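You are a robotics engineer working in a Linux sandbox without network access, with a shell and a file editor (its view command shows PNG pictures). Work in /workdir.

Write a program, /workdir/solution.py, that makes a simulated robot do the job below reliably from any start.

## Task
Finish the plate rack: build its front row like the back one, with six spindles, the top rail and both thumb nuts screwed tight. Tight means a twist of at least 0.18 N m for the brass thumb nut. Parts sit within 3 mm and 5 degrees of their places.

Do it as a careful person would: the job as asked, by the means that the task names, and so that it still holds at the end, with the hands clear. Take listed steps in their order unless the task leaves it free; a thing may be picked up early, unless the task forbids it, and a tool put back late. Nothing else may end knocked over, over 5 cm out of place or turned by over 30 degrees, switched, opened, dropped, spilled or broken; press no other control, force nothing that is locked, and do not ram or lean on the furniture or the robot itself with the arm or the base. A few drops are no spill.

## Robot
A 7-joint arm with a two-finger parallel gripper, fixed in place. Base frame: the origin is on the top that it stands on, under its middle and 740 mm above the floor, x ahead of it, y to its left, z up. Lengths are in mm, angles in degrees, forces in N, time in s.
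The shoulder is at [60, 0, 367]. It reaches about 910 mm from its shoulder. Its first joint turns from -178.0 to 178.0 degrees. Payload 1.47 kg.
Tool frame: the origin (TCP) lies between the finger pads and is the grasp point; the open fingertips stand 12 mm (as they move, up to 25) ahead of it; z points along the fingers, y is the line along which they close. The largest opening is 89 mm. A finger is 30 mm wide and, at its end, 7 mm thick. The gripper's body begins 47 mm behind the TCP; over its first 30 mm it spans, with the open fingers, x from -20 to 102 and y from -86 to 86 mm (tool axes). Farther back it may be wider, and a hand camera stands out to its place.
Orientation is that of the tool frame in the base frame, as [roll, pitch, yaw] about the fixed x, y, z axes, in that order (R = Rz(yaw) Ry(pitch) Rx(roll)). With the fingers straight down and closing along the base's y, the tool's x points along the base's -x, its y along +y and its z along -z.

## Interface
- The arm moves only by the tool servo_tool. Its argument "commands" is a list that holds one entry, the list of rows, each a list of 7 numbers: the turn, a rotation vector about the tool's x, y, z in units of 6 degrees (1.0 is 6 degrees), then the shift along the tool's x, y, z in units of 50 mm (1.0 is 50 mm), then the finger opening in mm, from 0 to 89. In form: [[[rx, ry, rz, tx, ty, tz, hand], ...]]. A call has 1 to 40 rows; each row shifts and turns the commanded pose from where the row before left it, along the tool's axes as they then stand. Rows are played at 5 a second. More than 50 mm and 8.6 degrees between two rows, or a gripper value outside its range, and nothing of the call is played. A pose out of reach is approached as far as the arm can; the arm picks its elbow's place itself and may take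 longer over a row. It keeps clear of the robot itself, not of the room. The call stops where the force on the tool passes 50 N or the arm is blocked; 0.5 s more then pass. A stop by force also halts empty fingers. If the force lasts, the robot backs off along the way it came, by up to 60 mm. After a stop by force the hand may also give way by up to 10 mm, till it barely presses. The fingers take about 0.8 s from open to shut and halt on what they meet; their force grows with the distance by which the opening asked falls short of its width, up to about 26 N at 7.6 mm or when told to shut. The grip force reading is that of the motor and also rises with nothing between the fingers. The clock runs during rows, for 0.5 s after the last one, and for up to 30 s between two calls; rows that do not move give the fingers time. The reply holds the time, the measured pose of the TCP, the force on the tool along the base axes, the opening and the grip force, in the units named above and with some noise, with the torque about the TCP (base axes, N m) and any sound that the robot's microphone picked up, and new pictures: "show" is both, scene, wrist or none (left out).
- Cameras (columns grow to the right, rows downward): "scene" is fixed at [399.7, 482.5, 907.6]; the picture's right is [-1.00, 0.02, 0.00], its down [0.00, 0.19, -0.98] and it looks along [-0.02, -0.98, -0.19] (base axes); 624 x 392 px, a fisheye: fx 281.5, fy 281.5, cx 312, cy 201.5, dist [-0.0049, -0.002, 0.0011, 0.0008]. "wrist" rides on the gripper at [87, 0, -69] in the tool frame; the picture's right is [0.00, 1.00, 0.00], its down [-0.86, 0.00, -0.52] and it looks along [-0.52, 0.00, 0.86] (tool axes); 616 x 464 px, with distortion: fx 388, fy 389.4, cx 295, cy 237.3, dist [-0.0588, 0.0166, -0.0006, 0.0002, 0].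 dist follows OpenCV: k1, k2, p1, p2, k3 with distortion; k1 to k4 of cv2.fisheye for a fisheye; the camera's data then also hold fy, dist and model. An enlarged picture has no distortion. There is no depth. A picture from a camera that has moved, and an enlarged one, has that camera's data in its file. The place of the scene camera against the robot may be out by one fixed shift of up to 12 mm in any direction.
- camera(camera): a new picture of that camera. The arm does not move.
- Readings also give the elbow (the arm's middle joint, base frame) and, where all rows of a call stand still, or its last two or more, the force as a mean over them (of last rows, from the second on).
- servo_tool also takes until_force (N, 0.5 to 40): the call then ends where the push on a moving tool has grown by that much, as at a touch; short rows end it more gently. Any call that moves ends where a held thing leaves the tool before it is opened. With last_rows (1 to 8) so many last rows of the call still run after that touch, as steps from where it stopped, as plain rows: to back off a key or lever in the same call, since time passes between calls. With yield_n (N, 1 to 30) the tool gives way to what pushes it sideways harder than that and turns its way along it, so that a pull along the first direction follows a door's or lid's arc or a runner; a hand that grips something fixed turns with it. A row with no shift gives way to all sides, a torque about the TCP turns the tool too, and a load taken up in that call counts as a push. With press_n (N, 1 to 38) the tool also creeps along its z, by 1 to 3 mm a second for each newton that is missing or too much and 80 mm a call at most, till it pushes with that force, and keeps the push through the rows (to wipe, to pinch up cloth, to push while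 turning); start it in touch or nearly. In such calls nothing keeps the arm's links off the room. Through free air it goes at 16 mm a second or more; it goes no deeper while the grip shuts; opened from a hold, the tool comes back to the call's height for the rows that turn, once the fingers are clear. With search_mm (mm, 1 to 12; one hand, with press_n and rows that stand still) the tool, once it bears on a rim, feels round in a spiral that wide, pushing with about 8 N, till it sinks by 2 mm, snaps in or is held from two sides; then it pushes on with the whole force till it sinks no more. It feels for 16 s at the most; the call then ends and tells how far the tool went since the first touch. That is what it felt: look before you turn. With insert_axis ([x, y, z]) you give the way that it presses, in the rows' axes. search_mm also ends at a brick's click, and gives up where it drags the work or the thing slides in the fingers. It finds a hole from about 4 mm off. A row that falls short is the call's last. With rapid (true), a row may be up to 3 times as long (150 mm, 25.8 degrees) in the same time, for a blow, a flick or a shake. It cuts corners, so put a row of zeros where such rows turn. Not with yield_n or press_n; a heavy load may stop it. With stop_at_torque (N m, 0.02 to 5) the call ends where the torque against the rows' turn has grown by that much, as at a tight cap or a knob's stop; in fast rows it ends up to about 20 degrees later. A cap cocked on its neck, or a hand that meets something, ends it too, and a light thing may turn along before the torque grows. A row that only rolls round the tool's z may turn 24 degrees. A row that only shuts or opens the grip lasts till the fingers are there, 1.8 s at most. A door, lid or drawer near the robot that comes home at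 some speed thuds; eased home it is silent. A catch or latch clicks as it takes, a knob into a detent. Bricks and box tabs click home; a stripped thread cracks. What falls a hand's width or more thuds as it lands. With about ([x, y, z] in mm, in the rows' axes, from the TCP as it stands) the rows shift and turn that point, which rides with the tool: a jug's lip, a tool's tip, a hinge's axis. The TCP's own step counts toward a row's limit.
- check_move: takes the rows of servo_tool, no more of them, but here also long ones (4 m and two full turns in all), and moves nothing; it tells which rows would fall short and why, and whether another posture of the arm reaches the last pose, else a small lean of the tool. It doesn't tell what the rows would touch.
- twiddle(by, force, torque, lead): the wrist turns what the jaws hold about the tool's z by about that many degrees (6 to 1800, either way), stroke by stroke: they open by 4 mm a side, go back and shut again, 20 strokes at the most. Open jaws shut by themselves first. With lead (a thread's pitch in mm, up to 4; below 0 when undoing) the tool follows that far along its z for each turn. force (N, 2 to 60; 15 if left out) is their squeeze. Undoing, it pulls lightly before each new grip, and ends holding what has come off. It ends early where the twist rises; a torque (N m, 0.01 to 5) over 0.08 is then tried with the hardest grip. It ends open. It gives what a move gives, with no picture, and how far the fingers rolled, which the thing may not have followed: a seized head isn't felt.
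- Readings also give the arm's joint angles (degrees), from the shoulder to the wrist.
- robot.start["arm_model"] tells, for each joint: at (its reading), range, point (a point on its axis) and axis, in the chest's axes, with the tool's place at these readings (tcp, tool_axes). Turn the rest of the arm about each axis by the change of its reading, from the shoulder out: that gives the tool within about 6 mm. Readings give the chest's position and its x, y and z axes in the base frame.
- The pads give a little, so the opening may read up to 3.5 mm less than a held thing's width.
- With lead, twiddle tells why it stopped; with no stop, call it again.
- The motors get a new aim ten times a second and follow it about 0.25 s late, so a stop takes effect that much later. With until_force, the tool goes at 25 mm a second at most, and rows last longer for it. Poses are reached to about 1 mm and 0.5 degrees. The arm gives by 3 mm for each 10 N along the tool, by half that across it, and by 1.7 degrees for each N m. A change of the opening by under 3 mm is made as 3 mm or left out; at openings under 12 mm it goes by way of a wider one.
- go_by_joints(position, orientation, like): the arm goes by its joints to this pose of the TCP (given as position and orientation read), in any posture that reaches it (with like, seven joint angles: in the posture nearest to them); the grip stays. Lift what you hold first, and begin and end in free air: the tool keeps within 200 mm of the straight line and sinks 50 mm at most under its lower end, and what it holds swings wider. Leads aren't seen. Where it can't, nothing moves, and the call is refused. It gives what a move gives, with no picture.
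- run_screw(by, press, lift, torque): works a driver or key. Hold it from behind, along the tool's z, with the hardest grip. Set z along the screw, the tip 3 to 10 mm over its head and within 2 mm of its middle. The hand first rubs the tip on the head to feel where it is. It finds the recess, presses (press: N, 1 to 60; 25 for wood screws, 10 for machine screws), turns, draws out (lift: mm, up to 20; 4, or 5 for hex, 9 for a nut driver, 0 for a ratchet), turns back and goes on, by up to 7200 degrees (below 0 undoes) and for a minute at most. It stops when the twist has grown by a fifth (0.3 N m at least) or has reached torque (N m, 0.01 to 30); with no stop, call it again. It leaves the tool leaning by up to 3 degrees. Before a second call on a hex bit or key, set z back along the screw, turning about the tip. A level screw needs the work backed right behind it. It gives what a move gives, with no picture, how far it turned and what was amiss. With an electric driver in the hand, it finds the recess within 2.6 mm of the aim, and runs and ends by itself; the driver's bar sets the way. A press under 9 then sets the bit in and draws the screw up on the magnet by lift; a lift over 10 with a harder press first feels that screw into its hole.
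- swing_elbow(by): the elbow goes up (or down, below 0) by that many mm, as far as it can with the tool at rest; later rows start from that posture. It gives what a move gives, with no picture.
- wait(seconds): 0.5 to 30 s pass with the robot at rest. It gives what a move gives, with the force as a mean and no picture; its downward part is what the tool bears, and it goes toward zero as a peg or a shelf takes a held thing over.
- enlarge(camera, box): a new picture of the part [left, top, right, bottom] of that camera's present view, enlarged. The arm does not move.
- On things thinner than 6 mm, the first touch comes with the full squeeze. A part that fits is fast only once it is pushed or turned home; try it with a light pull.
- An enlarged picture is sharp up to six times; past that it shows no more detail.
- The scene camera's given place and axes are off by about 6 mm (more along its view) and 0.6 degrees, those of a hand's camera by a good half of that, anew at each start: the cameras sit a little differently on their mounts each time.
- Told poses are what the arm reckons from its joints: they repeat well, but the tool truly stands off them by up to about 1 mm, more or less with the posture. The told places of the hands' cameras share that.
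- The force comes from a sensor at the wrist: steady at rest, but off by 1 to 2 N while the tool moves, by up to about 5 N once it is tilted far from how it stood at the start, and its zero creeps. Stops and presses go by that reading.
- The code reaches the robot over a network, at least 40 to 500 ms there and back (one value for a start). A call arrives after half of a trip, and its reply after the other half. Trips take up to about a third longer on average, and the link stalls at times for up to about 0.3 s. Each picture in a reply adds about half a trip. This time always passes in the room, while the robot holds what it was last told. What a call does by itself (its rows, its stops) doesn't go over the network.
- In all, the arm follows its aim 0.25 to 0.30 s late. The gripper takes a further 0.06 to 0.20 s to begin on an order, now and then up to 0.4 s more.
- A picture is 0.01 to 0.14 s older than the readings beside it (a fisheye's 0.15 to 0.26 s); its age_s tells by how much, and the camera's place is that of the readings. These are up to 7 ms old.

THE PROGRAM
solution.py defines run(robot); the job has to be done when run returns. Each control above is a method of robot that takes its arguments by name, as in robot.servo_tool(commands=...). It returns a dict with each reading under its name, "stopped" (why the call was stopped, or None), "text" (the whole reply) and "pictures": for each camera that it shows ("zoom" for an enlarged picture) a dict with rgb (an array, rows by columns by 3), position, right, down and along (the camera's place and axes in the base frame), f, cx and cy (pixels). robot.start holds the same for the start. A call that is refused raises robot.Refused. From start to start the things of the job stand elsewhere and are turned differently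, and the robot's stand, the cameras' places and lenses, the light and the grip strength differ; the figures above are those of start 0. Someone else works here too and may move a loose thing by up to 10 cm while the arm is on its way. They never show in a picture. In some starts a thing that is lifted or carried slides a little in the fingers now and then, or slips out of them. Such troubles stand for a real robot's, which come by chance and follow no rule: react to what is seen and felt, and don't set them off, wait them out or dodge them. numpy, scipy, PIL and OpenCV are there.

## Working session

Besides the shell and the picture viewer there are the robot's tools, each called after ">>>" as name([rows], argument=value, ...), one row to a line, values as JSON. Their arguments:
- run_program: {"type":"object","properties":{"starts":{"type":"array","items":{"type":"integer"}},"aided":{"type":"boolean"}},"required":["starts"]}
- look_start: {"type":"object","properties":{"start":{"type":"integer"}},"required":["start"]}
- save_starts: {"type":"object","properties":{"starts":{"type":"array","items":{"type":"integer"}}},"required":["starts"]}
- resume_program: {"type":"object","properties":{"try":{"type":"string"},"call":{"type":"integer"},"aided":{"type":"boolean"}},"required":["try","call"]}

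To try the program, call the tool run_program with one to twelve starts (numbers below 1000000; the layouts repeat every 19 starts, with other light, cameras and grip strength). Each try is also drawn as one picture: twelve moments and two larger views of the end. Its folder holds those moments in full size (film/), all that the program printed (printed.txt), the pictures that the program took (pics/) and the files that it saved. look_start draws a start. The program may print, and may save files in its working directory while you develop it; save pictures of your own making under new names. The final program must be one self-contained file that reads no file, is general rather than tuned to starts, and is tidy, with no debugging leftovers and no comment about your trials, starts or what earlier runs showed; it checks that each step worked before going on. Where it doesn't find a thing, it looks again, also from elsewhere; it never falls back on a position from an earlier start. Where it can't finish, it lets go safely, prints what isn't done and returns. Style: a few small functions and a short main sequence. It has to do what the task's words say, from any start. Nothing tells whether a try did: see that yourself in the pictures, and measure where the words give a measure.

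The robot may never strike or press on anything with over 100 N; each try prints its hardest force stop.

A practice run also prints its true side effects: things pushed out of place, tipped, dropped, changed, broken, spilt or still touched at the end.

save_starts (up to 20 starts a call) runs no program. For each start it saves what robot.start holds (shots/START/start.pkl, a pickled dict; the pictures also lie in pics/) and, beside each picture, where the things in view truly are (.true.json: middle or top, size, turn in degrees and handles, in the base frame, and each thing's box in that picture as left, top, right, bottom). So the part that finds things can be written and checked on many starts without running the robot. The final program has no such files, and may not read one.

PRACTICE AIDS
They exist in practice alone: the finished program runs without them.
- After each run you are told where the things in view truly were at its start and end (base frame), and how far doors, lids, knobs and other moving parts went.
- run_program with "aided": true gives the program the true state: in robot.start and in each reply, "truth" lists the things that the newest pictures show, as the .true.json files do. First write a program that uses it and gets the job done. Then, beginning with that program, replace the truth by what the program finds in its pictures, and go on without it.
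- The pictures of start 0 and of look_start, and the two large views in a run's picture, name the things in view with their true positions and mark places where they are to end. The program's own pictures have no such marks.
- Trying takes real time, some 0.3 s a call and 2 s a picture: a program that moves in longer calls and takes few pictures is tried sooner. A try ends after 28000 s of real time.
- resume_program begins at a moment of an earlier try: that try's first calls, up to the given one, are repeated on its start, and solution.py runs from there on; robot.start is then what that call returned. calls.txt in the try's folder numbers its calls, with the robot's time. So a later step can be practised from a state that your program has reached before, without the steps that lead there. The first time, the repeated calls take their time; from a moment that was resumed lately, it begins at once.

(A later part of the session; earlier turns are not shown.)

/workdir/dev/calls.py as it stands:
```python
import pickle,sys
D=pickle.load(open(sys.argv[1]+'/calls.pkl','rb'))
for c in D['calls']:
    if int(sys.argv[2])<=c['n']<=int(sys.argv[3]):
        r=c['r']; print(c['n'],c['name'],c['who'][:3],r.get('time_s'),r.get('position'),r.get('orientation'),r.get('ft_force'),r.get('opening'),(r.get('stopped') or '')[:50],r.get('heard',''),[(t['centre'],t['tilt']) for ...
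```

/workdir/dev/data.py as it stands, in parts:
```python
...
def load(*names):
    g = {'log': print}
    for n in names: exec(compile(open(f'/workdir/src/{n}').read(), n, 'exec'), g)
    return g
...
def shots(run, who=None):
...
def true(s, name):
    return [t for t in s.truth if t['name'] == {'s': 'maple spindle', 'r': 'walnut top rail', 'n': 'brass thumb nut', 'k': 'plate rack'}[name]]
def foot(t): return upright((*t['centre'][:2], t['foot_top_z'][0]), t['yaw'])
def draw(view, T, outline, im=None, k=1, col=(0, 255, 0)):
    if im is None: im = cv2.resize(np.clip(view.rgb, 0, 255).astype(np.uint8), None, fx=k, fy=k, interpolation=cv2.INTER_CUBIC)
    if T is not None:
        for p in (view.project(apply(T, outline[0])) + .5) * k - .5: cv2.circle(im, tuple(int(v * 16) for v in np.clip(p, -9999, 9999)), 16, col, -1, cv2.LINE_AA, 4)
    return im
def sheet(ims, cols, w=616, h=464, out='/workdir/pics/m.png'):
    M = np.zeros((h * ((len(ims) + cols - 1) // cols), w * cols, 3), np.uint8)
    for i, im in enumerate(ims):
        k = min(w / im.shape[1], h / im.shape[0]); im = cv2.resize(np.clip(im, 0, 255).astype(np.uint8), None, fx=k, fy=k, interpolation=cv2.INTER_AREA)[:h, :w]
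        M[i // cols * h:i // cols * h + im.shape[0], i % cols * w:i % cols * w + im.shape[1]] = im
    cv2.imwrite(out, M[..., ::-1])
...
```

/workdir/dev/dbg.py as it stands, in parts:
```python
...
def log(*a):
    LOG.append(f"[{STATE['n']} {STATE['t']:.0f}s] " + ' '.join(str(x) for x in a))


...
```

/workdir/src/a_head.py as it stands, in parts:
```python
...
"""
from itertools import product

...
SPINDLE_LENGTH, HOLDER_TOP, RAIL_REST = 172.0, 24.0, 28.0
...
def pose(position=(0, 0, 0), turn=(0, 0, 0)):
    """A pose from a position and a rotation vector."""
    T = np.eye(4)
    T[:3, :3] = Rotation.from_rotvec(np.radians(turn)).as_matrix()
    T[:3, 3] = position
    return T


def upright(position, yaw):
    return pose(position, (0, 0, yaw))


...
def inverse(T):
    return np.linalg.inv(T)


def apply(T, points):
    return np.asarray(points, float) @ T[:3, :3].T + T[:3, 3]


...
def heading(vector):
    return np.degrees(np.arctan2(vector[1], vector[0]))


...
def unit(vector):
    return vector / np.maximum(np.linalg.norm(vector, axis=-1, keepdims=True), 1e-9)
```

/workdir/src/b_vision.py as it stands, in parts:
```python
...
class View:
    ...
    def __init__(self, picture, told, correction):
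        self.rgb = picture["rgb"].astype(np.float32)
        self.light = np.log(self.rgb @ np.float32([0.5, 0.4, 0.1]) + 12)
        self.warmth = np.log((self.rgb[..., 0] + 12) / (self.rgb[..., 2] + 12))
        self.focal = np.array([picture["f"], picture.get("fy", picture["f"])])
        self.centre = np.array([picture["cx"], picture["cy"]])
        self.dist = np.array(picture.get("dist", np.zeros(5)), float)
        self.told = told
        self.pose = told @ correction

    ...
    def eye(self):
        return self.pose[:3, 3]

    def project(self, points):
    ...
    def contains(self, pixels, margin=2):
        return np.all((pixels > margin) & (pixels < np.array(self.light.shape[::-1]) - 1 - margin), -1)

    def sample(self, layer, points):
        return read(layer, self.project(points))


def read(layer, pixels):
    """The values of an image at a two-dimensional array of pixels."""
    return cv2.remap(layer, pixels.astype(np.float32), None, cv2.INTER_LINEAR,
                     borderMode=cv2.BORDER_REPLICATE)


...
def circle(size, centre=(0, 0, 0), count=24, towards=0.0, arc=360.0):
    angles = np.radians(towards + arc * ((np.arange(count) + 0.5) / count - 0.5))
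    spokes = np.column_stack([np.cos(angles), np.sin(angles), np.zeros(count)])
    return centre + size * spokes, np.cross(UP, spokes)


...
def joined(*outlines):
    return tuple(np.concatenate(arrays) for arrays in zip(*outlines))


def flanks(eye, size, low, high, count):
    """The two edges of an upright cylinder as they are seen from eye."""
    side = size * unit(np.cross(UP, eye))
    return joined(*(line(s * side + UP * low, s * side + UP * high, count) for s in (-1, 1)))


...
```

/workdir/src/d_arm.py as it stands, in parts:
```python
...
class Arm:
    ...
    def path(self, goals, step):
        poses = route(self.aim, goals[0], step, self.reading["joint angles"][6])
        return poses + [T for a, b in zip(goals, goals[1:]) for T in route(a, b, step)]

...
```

>>> run_program(starts=[5,7,12,16], aided=true)

```text
start 5: the program ran to its end; ended at 171 s after 103 calls; force stops 0; side effects: none; picture: runs/017_start5/film.png
truly, at the start (base frame, mm): plate rack middle [401.0, -331.0, 111.0], turned 180.0 degrees; maple spindle middle [641.0, -257.0, 100.0], turned 180.0 degrees; maple spindle middle [641.0, -327.0, 100.0], turned 180.0 degrees; maple spindle middle [641.0, -397.0, 100.0], turned 180.0 degrees; maple spindle middle [161.0, -255.0, 100.0], turned 180.0 degrees; maple spindle middle [161.0, -325.0, 100.0], turned 180.0 degrees; maple spindle middle [161.0, -395.0, 100.0], turned 180.0 degrees; walnut top rail middle [401.0, -176.0, 33.0], turned 180.0 degrees; brass thumb nut middle [641.0, -182.0, 22.0], turned 180.0 degrees; brass thumb nut middle [161.0, -180.0, 22.0], turned 180.0 degrees; plate rack kit board middle [401.0, -296.0, 19.0], turned 180.0 degrees
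truly, at the end (base frame, mm): plate rack middle [401.0, -331.0, 111.0], turned 180.0 degrees; maple spindle middle [422.0, -271.0, 104.0], turned 165.0 degrees; maple spindle middle [430.0, -312.0, 42.0], turned -105.0 degrees; maple spindle middle [587.0, -281.0, 20.0], turned -173.0 degrees; maple spindle middle [161.0, -255.0, 100.0], turned 180.0 degrees; maple spindle middle [161.0, -325.0, 100.0], turned 180.0 degrees; maple spindle middle [161.0, -395.0, 100.0], turned 180.0 degrees; walnut top rail middle [401.0, -176.0, 33.0], turned 180.0 degrees; brass thumb nut middle [641.0, -182.0, 22.0], turned 180.0 degrees; brass thumb nut middle [161.0, -180.0, 22.0], turned 180.0 degrees; plate rack kit board middle [401.0, -296.0, 19.0], turned 180.0 degrees; cup hinge middle [785.0, -570.0, 22.0], turned 175.0 degrees; cup hinge middle [858.0, -567.0, 22.0], turned 178.0 degrees; bored cabinet door middle [1000.0, -325.0, 10.0], turned -180.0 degrees
<run_path>.Trouble: missed
end 103 170.4

start 7: the program ran to its end; ended at 287 s after 142 calls; force stops 0; side effects: none; picture: runs/017_start7/film.png
truly, at the start (base frame, mm): plate rack middle [360.0, 366.0, 111.0], turned -87.0 degrees; maple spindle middle [273.0, 601.0, 100.0], turned -87.0 degrees; maple spindle middle [342.0, 605.0, 100.0], turned -87.0 degrees; maple spindle middle [412.0, 609.0, 100.0], turned -87.0 degrees; maple spindle middle [297.0, 122.0, 100.0], turned -87.0 degrees; maple spindle middle [367.0, 126.0, 100.0], turned -87.0 degrees; maple spindle middle [437.0, 129.0, 100.0], turned -87.0 degrees; walnut top rail middle [205.0, 358.0, 33.0], turned -87.0 degrees; brass thumb nut middle [198.0, 598.0, 22.0], turned -87.0 degrees; brass thumb nut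 middle [222.0, 118.0, 22.0], turned -87.0 degrees; plate rack kit board middle [325.0, 364.0, 19.0], turned -87.0 degrees
truly, at the end (base frame, mm): plate rack middle [360.0, 366.0, 111.0], turned -87.0 degrees; maple spindle middle [299.0, 383.0, 104.0], turned -115.0 degrees; maple spindle middle [394.0, 485.0, 42.0], turned -2.0 degrees; maple spindle middle [329.0, 409.0, 42.0], turned -11.0 degrees; maple spindle middle [301.0, 342.0, 104.0], turned -70.0 degrees; maple spindle middle [361.0, 231.0, 42.0], turned 3.0 degrees; maple spindle middle [386.0, 376.0, 42.0], turned -165.0 degrees; walnut top rail middle [205.0, 358.0, 33.0], turned -87.0 degrees; brass thumb nut middle [198.0, 598.0, 22.0], turned -87.0 degrees; brass thumb nut middle [222.0, 118.0, 22.0], turned -87.0 degrees; plate rack kit board middle [325.0, 364.0, 19.0], turned -87.0 degrees
end 142 286.0

start 12: the program ran to its end; ended at 258 s after 147 calls; force stops 0; side effects: none; picture: runs/017_start12/film.png
truly, at the start (base frame, mm): plate rack middle [582.0, 87.0, 231.0], turned 87.0 degrees; maple spindle middle [644.0, -157.0, 220.0], turned 87.0 degrees; maple spindle middle [574.0, -153.0, 220.0], turned 87.0 degrees; maple spindle middle [504.0, -149.0, 220.0], turned 87.0 degrees; maple spindle middle [669.0, 323.0, 220.0], turned 87.0 degrees; maple spindle middle [599.0, 326.0, 220.0], turned 87.0 degrees; maple spindle middle [529.0, 330.0, 220.0], turned 87.0 degrees; walnut top rail middle [737.0, 79.0, 153.0], turned 87.0 degrees; brass thumb nut middle [710.0, -177.0, 142.0], turned 154.0 degrees; brass thumb nut middle [744.0, 319.0, 142.0], turned 87.0 degrees
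truly, at the end (base frame, mm): plate rack middle [582.0, 87.0, 231.0], turned 87.0 degrees; maple spindle middle [641.0, 62.0, 224.0], turned 144.0 degrees; maple spindle middle [603.0, 66.0, 162.0], turned 166.0 degrees; maple spindle middle [650.0, -118.0, 140.0], turned 84.0 degrees; maple spindle middle [643.0, 105.0, 224.0], turned 84.0 degrees; maple spindle middle [574.0, 223.0, 162.0], turned -15.0 degrees; maple spindle middle [614.0, 161.0, 162.0], turned -14.0 degrees; walnut top rail middle [737.0, 79.0, 153.0], turned 87.0 degrees; brass thumb nut middle [744.0, 319.0, 142.0], turned 87.0 degrees; plate rack kit board middle [617.0, 85.0, 139.0], turned 87.0 degrees
end 147 257.9

start 16: the program ran to its end; ended at 258 s after 152 calls; force stops 0; side effects: none; picture: runs/017_start16/film.png
truly, at the start (base frame, mm): plate rack middle [550.0, 68.0, 111.0], turned -135.0 degrees; maple spindle middle [665.0, 292.0, 100.0], turned -135.0 degrees; maple spindle middle [714.0, 243.0, 100.0], turned -135.0 degrees; maple spindle middle [764.0, 194.0, 100.0], turned -135.0 degrees; maple spindle middle [328.0, -50.0, 100.0], turned -135.0 degrees; maple spindle middle [378.0, -99.0, 100.0], turned -135.0 degrees; maple spindle middle [427.0, -148.0, 100.0], turned -135.0 degrees; walnut top rail middle [439.0, 177.0, 33.0], turned -135.0 degrees; brass thumb nut middle [611.0, 345.0, 22.0], turned -135.0 degrees; brass thumb nut middle [274.0, 3.0, 22.0], turned -135.0 degrees; plate rack kit board middle [525.0, 93.0, 19.0], turned -135.0 degrees
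truly, at the end (base frame, mm): plate rack middle [550.0, 68.0, 111.0], turned -135.0 degrees; maple spindle middle [521.0, 126.0, 104.0], turned -165.0 degrees; maple spindle middle [575.0, 148.0, 42.0], turned 125.0 degrees; maple spindle middle [639.0, 147.0, 42.0], turned 131.0 degrees; maple spindle middle [492.0, 96.0, 104.0], turned -119.0 degrees; maple spindle middle [534.0, 33.0, 42.0], turned -52.0 degrees; maple spindle middle [367.0, -51.0, 20.0], turned -135.0 degrees; walnut top rail middle [439.0, 177.0, 33.0], turned -135.0 degrees; brass thumb nut middle [611.0, 345.0, 22.0], turned -135.0 degrees; brass thumb nut middle [274.0, 3.0, 22.0], turned -135.0 degrees; plate rack kit board middle [525.0, 93.0, 19.0], turned -135.0 degrees
end 152 257.2
```

```bash
cd /workdir; for d in runs/017*; do echo $d; grep -hE "SLID|MOVED|left the|out of reach|False|fall short|AFTER" $d/log.txt | grep -v "^<run" | cut -c1-250; done
```

```text
runs/017_start12
[69 123s] AFTER [([-19.0, -22.0, 28.0], 79, 90)]
[88 155s] AFTER [([-19.0, -22.0, 28.0], 79, 90), ([-201.0, -79.0, 6.0], -3, 90)]
[129 227s] AFTER [([-19.0, -22.0, 28.0], 79, 90), ([-201.0, -79.0, 6.0], -3, 90), ([136.0, 15.0, 28.0], -102, 90)]
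[147 258s] AFTER [([-19.0, -22.0, 28.0], 79, 90), ([-201.0, -79.0, 6.0], -3, 90), ([136.0, 15.0, 28.0], -102, 90), ([76.0, -29.0, 28.0], -101, 90)]
runs/017_start16
[71 123s] AFTER [([-74.0, -26.0, 28.0], 79, 90)]
[91 154s] AFTER [([-75.0, -37.0, 28.0], 259, 90), ([-119.0, 9.0, 28.0], 265, 90)]
[135 229s] AFTER [([-75.0, -37.0, 28.0], 259, 90), ([-119.0, 9.0, 28.0], 265, 90), ([213.0, -47.0, 6.0], -1, 90)]
[152 257s] AFTER [([-75.0, -37.0, 28.0], 259, 90), ([-119.0, 9.0, 28.0], 265, 90), ([36.0, 14.0, 28.0], 82, 90), ([213.0, -47.0, 6.0], -1, 90)]
runs/017_start5
[74 125s] AFTER [([-29.0, -19.0, 28.0], -285, 90)]
[94 155s] AFTER [([-29.0, -19.0, 28.0], -285, 90), ([-185.0, -51.0, 6.0], -353, 90)]
[103 170s] AFTER [([430.0, -312.0, 42.0], -105.0, 90), ([587.0, -281.0, 20.0], -173.0, 90)]
runs/017_start7
[66 136s] AFTER [([-44.0, -24.0, 30.0], 253, 90)]
[83 168s] AFTER [([-117.0, 40.0, 30.0], 84, 90), ([-38.0, -1.0, 30.0], 73, 90)]
[122 250s] AFTER [([-117.0, 40.0, 30.0], 85, 90), ([-44.0, -29.0, 30.0], 76, 90), ([-8.0, 26.0, 30.0], -78, 90)]
[142 286s] AFTER [([-117.0, 40.0, 30.0], 85, 90), ([-44.0, -29.0, 30.0], 76, 90), ([135.0, -6.0, 30.0], 90, 90), ([-8.0, 26.0, 30.0], -78, 90)]
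```

```bash
cd /workdir; python dev/calls.py runs/017_start5 94 103 | cut -c1-200; tail -12 runs/017_start5/log.txt | cut -c1-200; python - <<'E'
import sys; sys.path.insert(0,'dev')
from data import *
ims=[]
for run in ('runs/017_start7','runs/017_start12','runs/017_start16'):
    S=shots(run,['drop_survey'])
    ims+=[s.load().rgb for s in S[-3:]]
sheet(ims,3,616,464)
E
```

```text
94 camera ['look', 'look_from', 'survey'] None None None None None   [([430.0, -312.0, 42.0], 90), ([587.0, -281.0, 20.0], 90)]
95 check_move ['can_reach', 'choose_grasp', 'take'] None None None None None   [([430.0, -312.0, 42.0], 90), ([587.0, -281.0, 20.0], 90)]
96 servo_tool ['play', 'move', 'take'] 157.7 [585.7, -281.0, 259.8] [179.9, -0.2, -15.2] [-0.2, 0.1, -0.1] 30.5   [([430.0, -312.0, 42.0], 90), ([587.0, -281.0, 20.0], 90)]
97 servo_tool ['play', 'move', 'take'] 159.1 [585.8, -281.0, 234.6] [180.0, 0.1, -14.8] [-0.1, 0.2, -0.1] 30.5   [([430.0, -312.0, 42.0], 90), ([587.0, -281.0, 20.0], 90)]
98 camera ['look', 'take', 'fit_spindle'] None None None None None   [([430.0, -312.0, 42.0], 90), ([587.0, -281.0, 20.0], 90)]
99 servo_tool ['play', 'move', 'place'] 160.9 [585.9, -280.6, 219.5] [180.0, 0.1, -14.8] [-0.4, 0.0, -0.2] 30.5   [([430.0, -312.0, 42.0], 90), ([587.0, -281.0, 20.0], 90)]
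100 servo_tool ['play', 'move', 'place'] 162.3 [587.2, -281.3, 219.5] [-180.0, 0.1, -15.3] [-0.4, 0.2, -0.1] 30.5   [([430.0, -312.0, 42.0], 90), ([587.0, -281.0, 20.0], 90)]
101 servo_tool ['play', 'feel_down', 'take'] 165.2 [587.3, -281.5, 167.6] [-180.0, 0.1, -15.3] [-0.4, 0.0, -0.1] 30.5   [([430.0, -312.0, 42.0], 90), ([587.0, -281.0, 20.0], 90)]
102 servo_tool ['play', 'grip', 'take'] 166.7 [587.3, -281.4, 167.4] [-180.0, 0.1, -15.3] [-0.3, 0.0, -0.2] 0.0   [([430.0, -312.0, 42.0], 90), ([587.0, -281.0, 20.0], 90)]
102 start [] 0.0 [306.7, -365.7, 384.5] [-180.0, 0.0, -180.0] [0.0, 0.0, 0.0] 88.8   []
103 wait [] 170.4 [587.3, -281.4, 167.4] [-180.0, 0.1, -15.3] [-0.5, 0.0, -0.2] 0.0   [([430.0, -312.0, 42.0], 90), ([587.0, -281.0, 20.0], 90)]
    ~~~~^^^^^^^^^^^^
  File "solution.py", line 793, in run
    fit_spindle(arm, rack, hole); continue
    ~~~~~~~~~~~^^^^^^^^^^^^^^^^^
  File "solution.py", line 656, in fit_spindle
    held, _ = take(arm, rack, Spindle, part, goal, boxes)
              ~~~~^^^^^^^^^^^^^^^^^^^^^^^^^^^^^^^^^^^^^^^
  File "solution.py", line 638, in take
    raise Trouble("missed")
<run_path>.Trouble: missed

[103 170s] AFTER [([430.0, -312.0, 42.0], -105.0, 90), ([587.0, -281.0, 20.0], -173.0, 90)]
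```

View /workdir/pics/m.png

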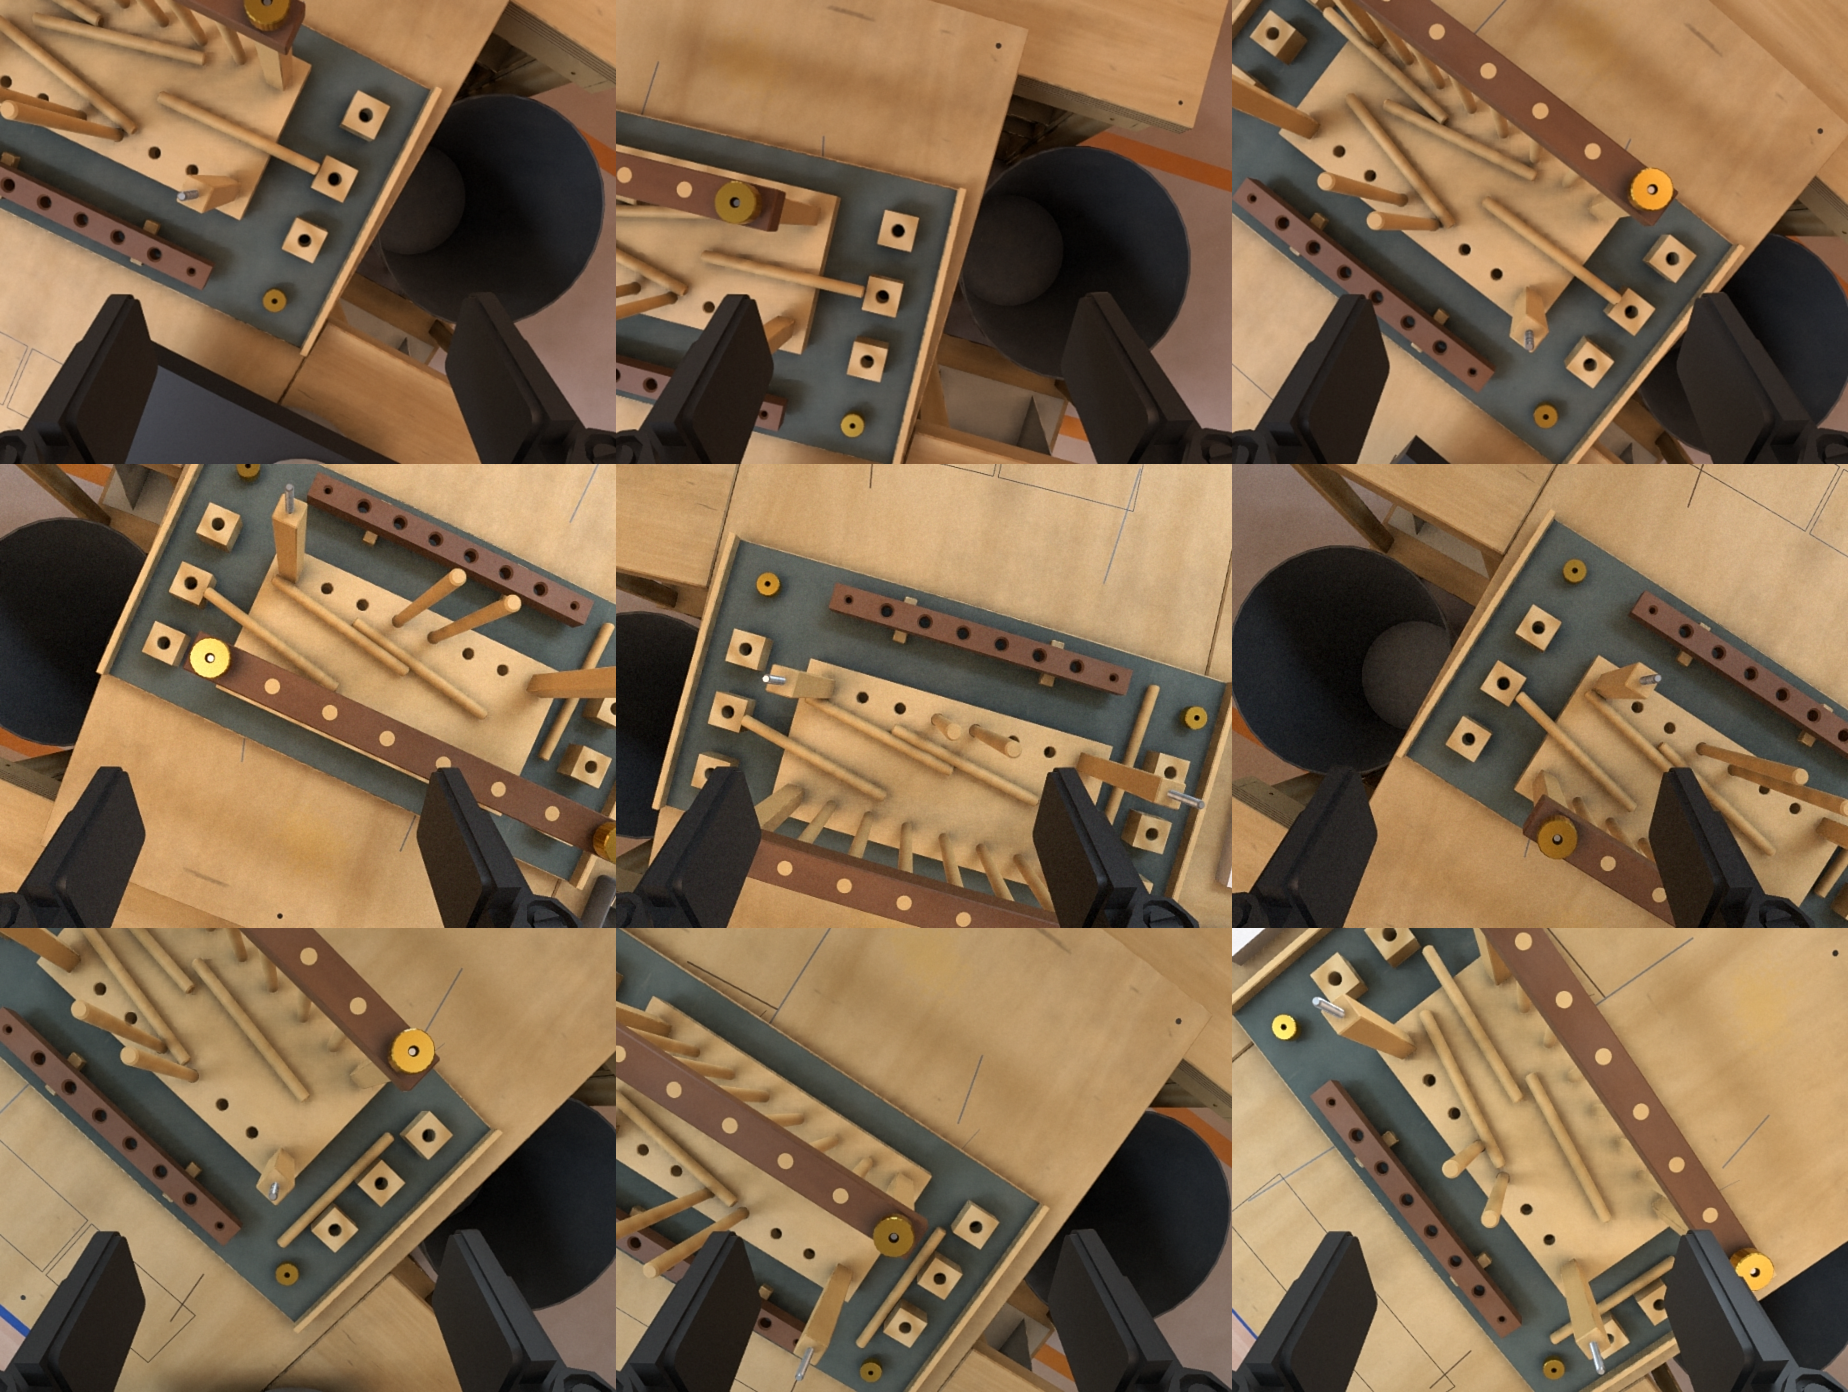

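```bash
cd /workdir; cat > src/c_parts.py <<'E'
# ---------------------------------------------------------------- finding spindles in any pose

def along_axis(position, axis):
    """A pose with its z along an axis and its y level."""
    return upright(position, heading(axis)) @ pose(turn=(0, np.degrees(np.arccos(np.clip(axis[2], -1, 1))), 0))


def spindle_outline(eye):
    outlines = [flanks(eye, 6.0, 6, SPINDLE_LENGTH - 4, 24)]
    for z, outward in ((0, -1), (SPINDLE_LENGTH, 1)):
        beyond = (eye[2] - z) * outward
        size, inset = (6.0, 1.3) if -beyond > np.hypot(*eye[:2]) else (4.7, 0.0)
        outlines.append(circle(size, (0, 0, z - outward * inset), 14, heading(eye), 360 if beyond > 0 else 140))
    return joined(*outlines)


def straight_edges(view):
    """The two rays to the ends of each straight edge in a picture."""
    lines = cv2.createLineSegmentDetector().detect(np.uint8(np.clip(130 * view.light - 470, 0, 255)))[0]
    lines = np.zeros((0, 2, 2)) if lines is None else lines.reshape(-1, 2, 2).astype(float)
    lines = lines[np.linalg.norm(lines[:, 1] - lines[:, 0], axis=1) > 22]
    return unit(view.rays(lines).reshape(-1, 2, 3)) if len(lines) else np.zeros((0, 2, 3))


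def crossing_lines(one, other, floor):
    """A point and the direction of each spindle axis that would explain an edge in both views."""
    edges = [straight_edges(view) for view in (one, other)]
    i, j, side, other_side = np.reshape(np.meshgrid(*map(np.arange, map(len, edges)), (-6, 6), (-6, 6)), (4, -1))
    rays, eyes = np.stack([edges[0][i], edges[1][j]], 1), np.array([one.eye, other.eye])
    normals = unit(np.cross(rays[:, :, 0], rays[:, :, 1]))
    levels = np.sum(normals * eyes, -1) + np.column_stack([side, other_side])
    gaps = levels[:, ::-1] - np.sum(normals[:, ::-1] * eyes, -1)
    ends = eyes[:, None] + rays * (gaps[..., None] / (np.sum(rays * normals[:, ::-1, None], -1) + 1e-9))[..., None]
    axes = np.cross(normals[:, 0], normals[:, 1])
    spans = np.sort(np.sum(ends * unit(axes)[:, None, None], -1))
    good = ((np.linalg.norm(axes, axis=1) > 0.1) & (spans[..., 1].min(1) - spans[..., 0].max(1) > 15)
            & (np.ptp(spans, axis=(1, 2)) < SPINDLE_LENGTH + 25) & np.all(abs(ends[..., 2] - floor - 85) < 115, (1, 2)))
    system = np.concatenate([normals, unit(axes)[:, None]], 1)[good]
    wanted = np.column_stack([levels, spans.mean((1, 2))])[good]
    return np.linalg.solve(system, wanted[..., None])[..., 0], unit(axes[good])


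def rod_evidence(views, points, axes):
    """For rows of points on lines: from 0 to 1, how much the views show a maple rod there."""
    total, count = 0.0, 0
    for view in views:
        side = unit(np.cross(axes[:, None], points - view.eye))
        strip = [view.sample(view.tint, points + k * side) for k in (-7.5, -4.5, 0, 4.5, 7.5)]
        contrast = [np.linalg.norm(strip[a] - strip[b], axis=-1) for a, b in ((0, 1), (4, 3), (0, 2), (4, 2))]
        edges, bar = np.minimum(*contrast[:2]), np.minimum(*contrast[2:])
        maple = np.clip((strip[2][..., 1] - strip[2][..., 2] - 0.15) / 0.15, 0, 1)
        seen = view.contains(view.project(points))
        total, count = total + seen * maple * np.sqrt(edges / (edges + 0.08) * bar / (bar + 0.12)), count + seen
    return total / np.maximum(count, 2)


def find_spindles(views, rack):
    """The poses of the spindles that two or more of the views show, clearest first."""
    points, axes = joined(*(crossing_lines(a, b, rack[2, 3]) for a, b in combinations(views, 2)))
    for offsets, keep in ((np.arange(-20, 21, 10), 1500), (np.arange(-192, 193, 4), 400)):
        evidence = np.concatenate([rod_evidence(views, points[k:k + 9999, None] + axes[k:k + 9999, None] * offsets[:, None], axes[k:k + 9999])
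                                   for k in range(0, len(points), 9999)])
        best = np.argsort(-evidence.mean(1))[:keep]
        if keep == 1500:
            points, axes = points[best], axes[best]
    window = np.concatenate([[-1.0] * 5, [1.0] * 43, [-1.0] * 5]) / 43
    scores = ndimage.correlate1d(evidence - 0.2, window, mode="constant")[:, 26:-26]
    found = []
    for k in np.argsort(-scores.max(1))[:400]:
        middle, axis = points[k] + axes[k] * offsets[26 + scores[k].argmax()], axes[k] * np.sign(axes[k, 2] + 1e-9)
        T = along_axis(middle - axis * SPINDLE_LENGTH / 2, axis)
        if scores[k].max() > 0.1 and all(np.hypot(*apply(inverse(F), middle)[:2]) > 9 or abs(F[:3, 2] @ axis) < 0.9 for F, _ in found):
            found.append((T, scores[k].max()))
    return found


E
sed -i 's/from itertools import product/from itertools import combinations/' src/a_head.py
python - <<'E'
s=open('/workdir/src/b_vision.py').read()
s=s.replace("        self.warmth = np.log((self.rgb[..., 0] + 12) / (self.rgb[..., 2] + 12))\n","        self.tint = np.log(cv2.GaussianBlur(self.rgb, (0, 0), 0.7) + 12)\n")
open('/workdir/src/b_vision.py','w').write(s)
E
cat > dev/t7.py <<'E'
import sys; sys.path.insert(0,'dev')
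from data import *
ims=[]
for run in sorted(glob.glob('runs/017*')):
    S=shots(run,['survey'])
    for i in range(0,len(S),3):
        V=[s.load() for s in S[i:i+3]]; rack=foot(true(S[i],'k')[0])
        t=time.time(); F=find_spindles(V,rack); t=time.time()-t
        tr=[t_ for s in S[i:i+3] for t_ in true(s,'s')]; C=np.unique([t_['centre'] for t_ in tr],axis=0)
        out=[]
        for T,sc in F:
            m=apply(T,(0,0,86)); d=np.linalg.norm(C-m,axis=1).min(); l=apply(inverse(rack),m)
            kind='T' if d<20 else 'B' if abs(l[1]-60)<8 and T[2,2]>.98 else 'x'
            out.append(f'{kind}{sc*100:.0f}'+(f'({d:.0f})' if kind=='T' else ''))
        print(run[-7:],S[i].n,f'{t:.1f}s',len(C),' '.join(out[:22]))
        if i==len(S)-3:
            for v in V:
                im=draw(v,None,None)
                for T,sc in F[:12]: draw(v,T,spindle_outline(apply(inverse(T),v.eye)),im)
                ims.append(im)
sheet(ims[3:],3)
E
python dev/t7.py
```

```text
start12 18 0.7s 6 x50 x49 x48 x41 B41 x36 x35 x35 x35 x34 x34 x33 x33 x32 x31 x30 x30 x30 x29 x29 x29 x29
start12 26 0.5s 6 x52 x48 T47(20) x44 x41 x35 T35(12) x33 x33 x31 x31 x31 x31 x31 x30 x30 x30 x29 x28 x28 x27 x27
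start12 65 0.6s 6 T53(4) T53(13) T51(10) T50(17) x48 T47(5) T45(19) x44 x43 x43 x43 x42 x41 x41 T40(4) x39 x39 x38 x37 x36 x36 x36
start12 83 0.6s 6 T74(5) T70(5) T60(14) T54(5) x51 T50(15) x48 T47(12) x45 T45(11) T44(17) T43(5) x41 T41(19) x40 T38(15) x38 x37 x36 x36 x35 x35
start12 125 0.6s 6 T56(7) x53 x51 T50(7) T50(16) x49 T46(13) x46 x45 x44 x43 x43 x42 x42 T41(16) x40 x40 x40 x39 x39 x38 x38
start12 143 0.6s 6 T55(8) T54(17) T50(5) T50(6) x49 T47(9) x47 x46 T46(1) x44 x43 x43 x43 x42 x42 T41(15) x41 x40 T40(13) T40(11) T40(15) x39
start16 19 0.3s 6 B37 x34 x34 x34 x33 x31 T31(8) x30 x30 x30 x29 x29 x29 x28 x27 x26 x25 x24 x24 x24 x23 x23
start16 27 0.4s 6 x46 B43 x42 T42(1) x41 x40 x40 x34 x34 x33 x32 x31 x31 x30 x29 x28 x28 x27 x26 x26 x26 x26
start16 67 0.5s 6 T51(2) T50(10) T50(8) T46(12) T42(11) x42 T41(16) x41 x41 x40 x39 x37 x37 x36 x35 x33 x33 x33 x33 x32 x32 x32
start16 87 0.5s 6 T50(2) T50(3) T45(9) T44(13) T44(11) T44(17) x43 x43 x43 x41 x41 x40 T39(18) x38 x37 x36 x35 x35 x35 x35 x34 x34
start16 131 0.6s 6 T75(2) T64(9) x59 T55(0) T51(11) T50(15) x49 x48 x47 x46 T45(11) x44 x42 x42 T42(19) x41 x41 x41 x40 x40 x40 x39
start16 148 0.6s 6 T69(4) T53(12) x52 T50(19) x50 T50(9) T49(8) T49(13) x48 T47(10) T46(20) x45 x44 x41 x40 x40 x39 x39 x38 x38 x37 x37
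_start5 19 0.4s 6 T42(15) T38(4) x37 x35 x34 x34 x33 T33(17) x32 T32(10) x31 x29 x29 x29 x27 x27 B27 x26 x26 x26 x26 x26
_start5 27 0.4s 6 x55 x51 B47 x46 x42 x38 x36 T36(14) x34 x34 x33 x33 x31 x30 x30 x30 x29 x29 x29 x29 x29 x28
_start5 70 0.6s 6 T53(2) T52(5) T46(16) T43(17) T43(16) T41(18) x39 x39 T39(2) x38 x36 T36(14) x35 T35(18) x35 x34 x34 T34(13) x33 B33 x32 x32
_start5 90 0.5s 6 T74(3) T60(13) T59(13) T54(2) x45 T43(12) x42 x41 x39 T39(16) x38 x36 x36 x36 T35(11) x35 x34 x34 x34 x34 x33 x33
_start7 16 0.4s 6 x49 x47 x47 x46 x38 T36(16) x36 x35 x34 x33 x32 B31 T31(9) T30(17) x29 x28 x28 x26 x26 x25 x25 x25
_start7 22 0.5s 6 x56 x52 x52 T49(12) T48(8) x47 T45(8) x44 x43 x42 x40 x39 x38 x37 x37 x36 x35 x34 x34 x33 x33 x33
_start7 62 0.5s 6 T54(7) T53(1) T49(13) T48(14) x47 T44(16) T43(19) x42 x41 x41 x40 x38 x38 x38 x36 T36(4) x35 x35 x35 x33 x33 T32(18)
_start7 79 0.6s 6 T51(2) T48(2) T48(20) x46 T40(2) x39 x38 T38(19) x37 T37(16) T36(15) x36 x36 x36 x35 x35 x34 x34 T34(20) x34 x33 x33
_start7 118 0.6s 6 T57(8) T55(12) x55 T52(4) x51 x50 T46(8) x43 T43(1) x42 x42 x42 T41(11) B41 x41 x40 x40 x39 x39 x38 x38 x38
_start7 138 0.6s 6 x58 T57(12) T57(3) x57 T56(14) T53(6) T51(7) x51 x49 x48 x47 T47(13) T46(16) x45 x45 T45(18) T44(9) x43 T43(17) T43(16) T42(17) x41
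```

View /workdir/pics/m.png

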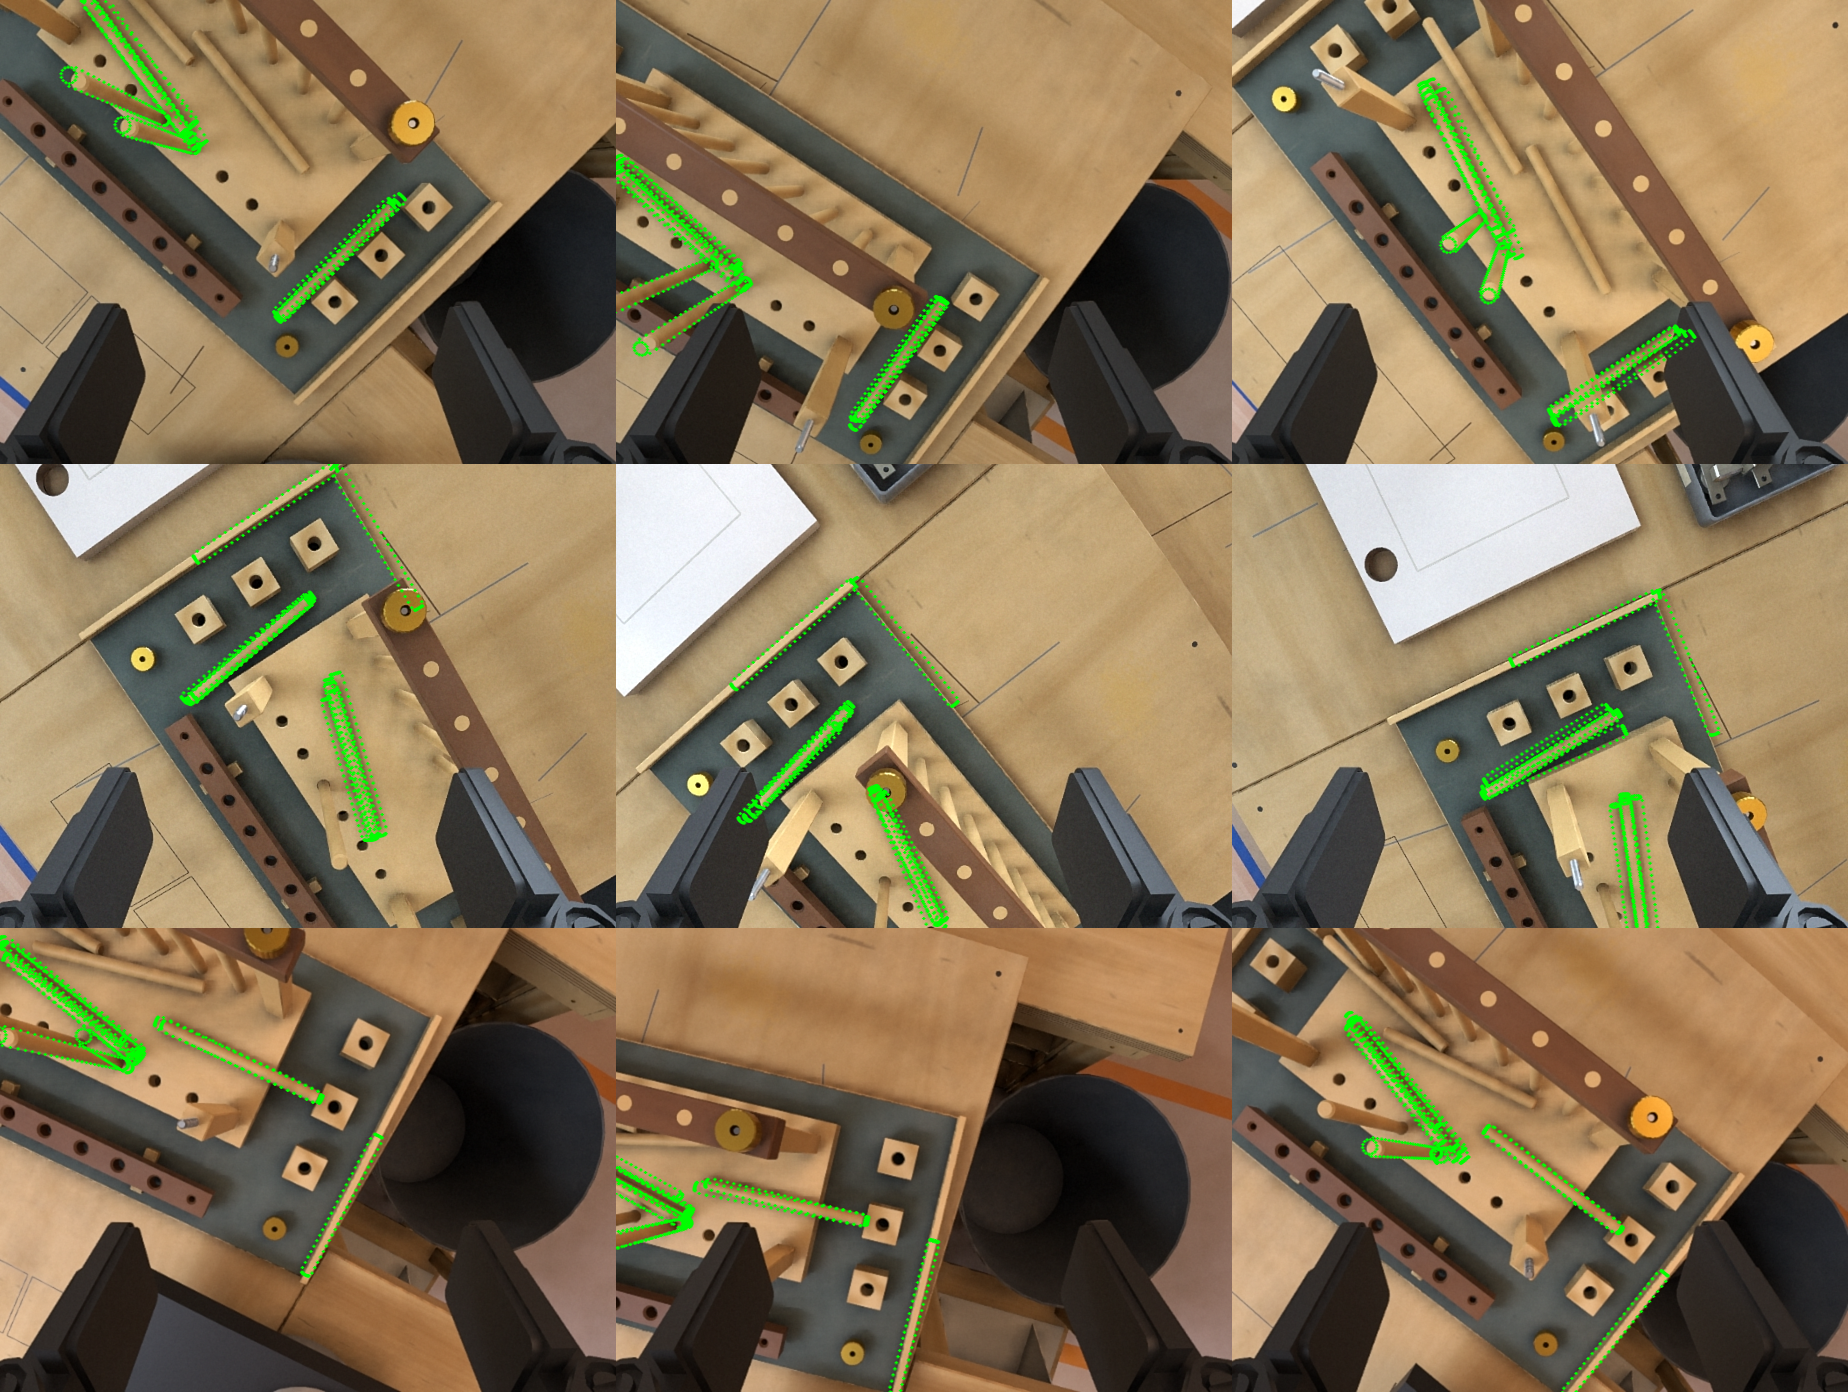

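```bash
cd /workdir; cat > dev/moved.py <<'E'
import pickle,glob,sys,numpy as np
for run in sys.argv[1:]:
    D=pickle.load(open(run+'/calls.pkl','rb')); prev=None; tcp=None; out=[]
    for c in D['calls']:
        if c['name']=='start' and c['n']: continue
        T=c['r'].get('truth'); tcp=np.array(c['r'].get('position',tcp))
        if not T: continue
        for name in {t['name'] for t in T}:
            cur=[t for t in T if t['name']==name]
            old=[t for t in (prev or []) if t['name']==name]
            if len(old)!=len(cur): continue
            for a,b in zip(old,cur):
                d=np.linalg.norm(np.subtract(a['centre'],b['centre']))
                if d>3 and c['r'].get('finger_force',0)<5 and not any(np.linalg.norm(np.subtract(b['centre'],o['centre']))<3 for o in old) and 'hinge' not in name:
                    out.append(f"  {c['n']} {c['who'][:3]} {name} {a['centre']}->{b['centre']} tilt {b['tilt']} tcp {tcp}")
        prev=T
    print(run,*out[:4],sep='\n' if out else ' ')
E
python dev/moved.py runs/01[456]* | cut -c1-200
```

```text
runs/014_start6
runs/015_start0
runs/015_start11
  237 ['fit_nut'] brass thumb nut [283.0, -304.0, 206.0]->[282.0, -304.0, 203.0] tilt 0 tcp [ 282.5 -304.1  224.6]
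runs/015_start13
runs/015_start17
runs/015_start18
runs/015_start4
runs/015_start8
runs/015_start9
runs/016_start0
runs/016_start1
runs/016_start18
runs/016_start2
runs/016_start3
runs/016_start9
```

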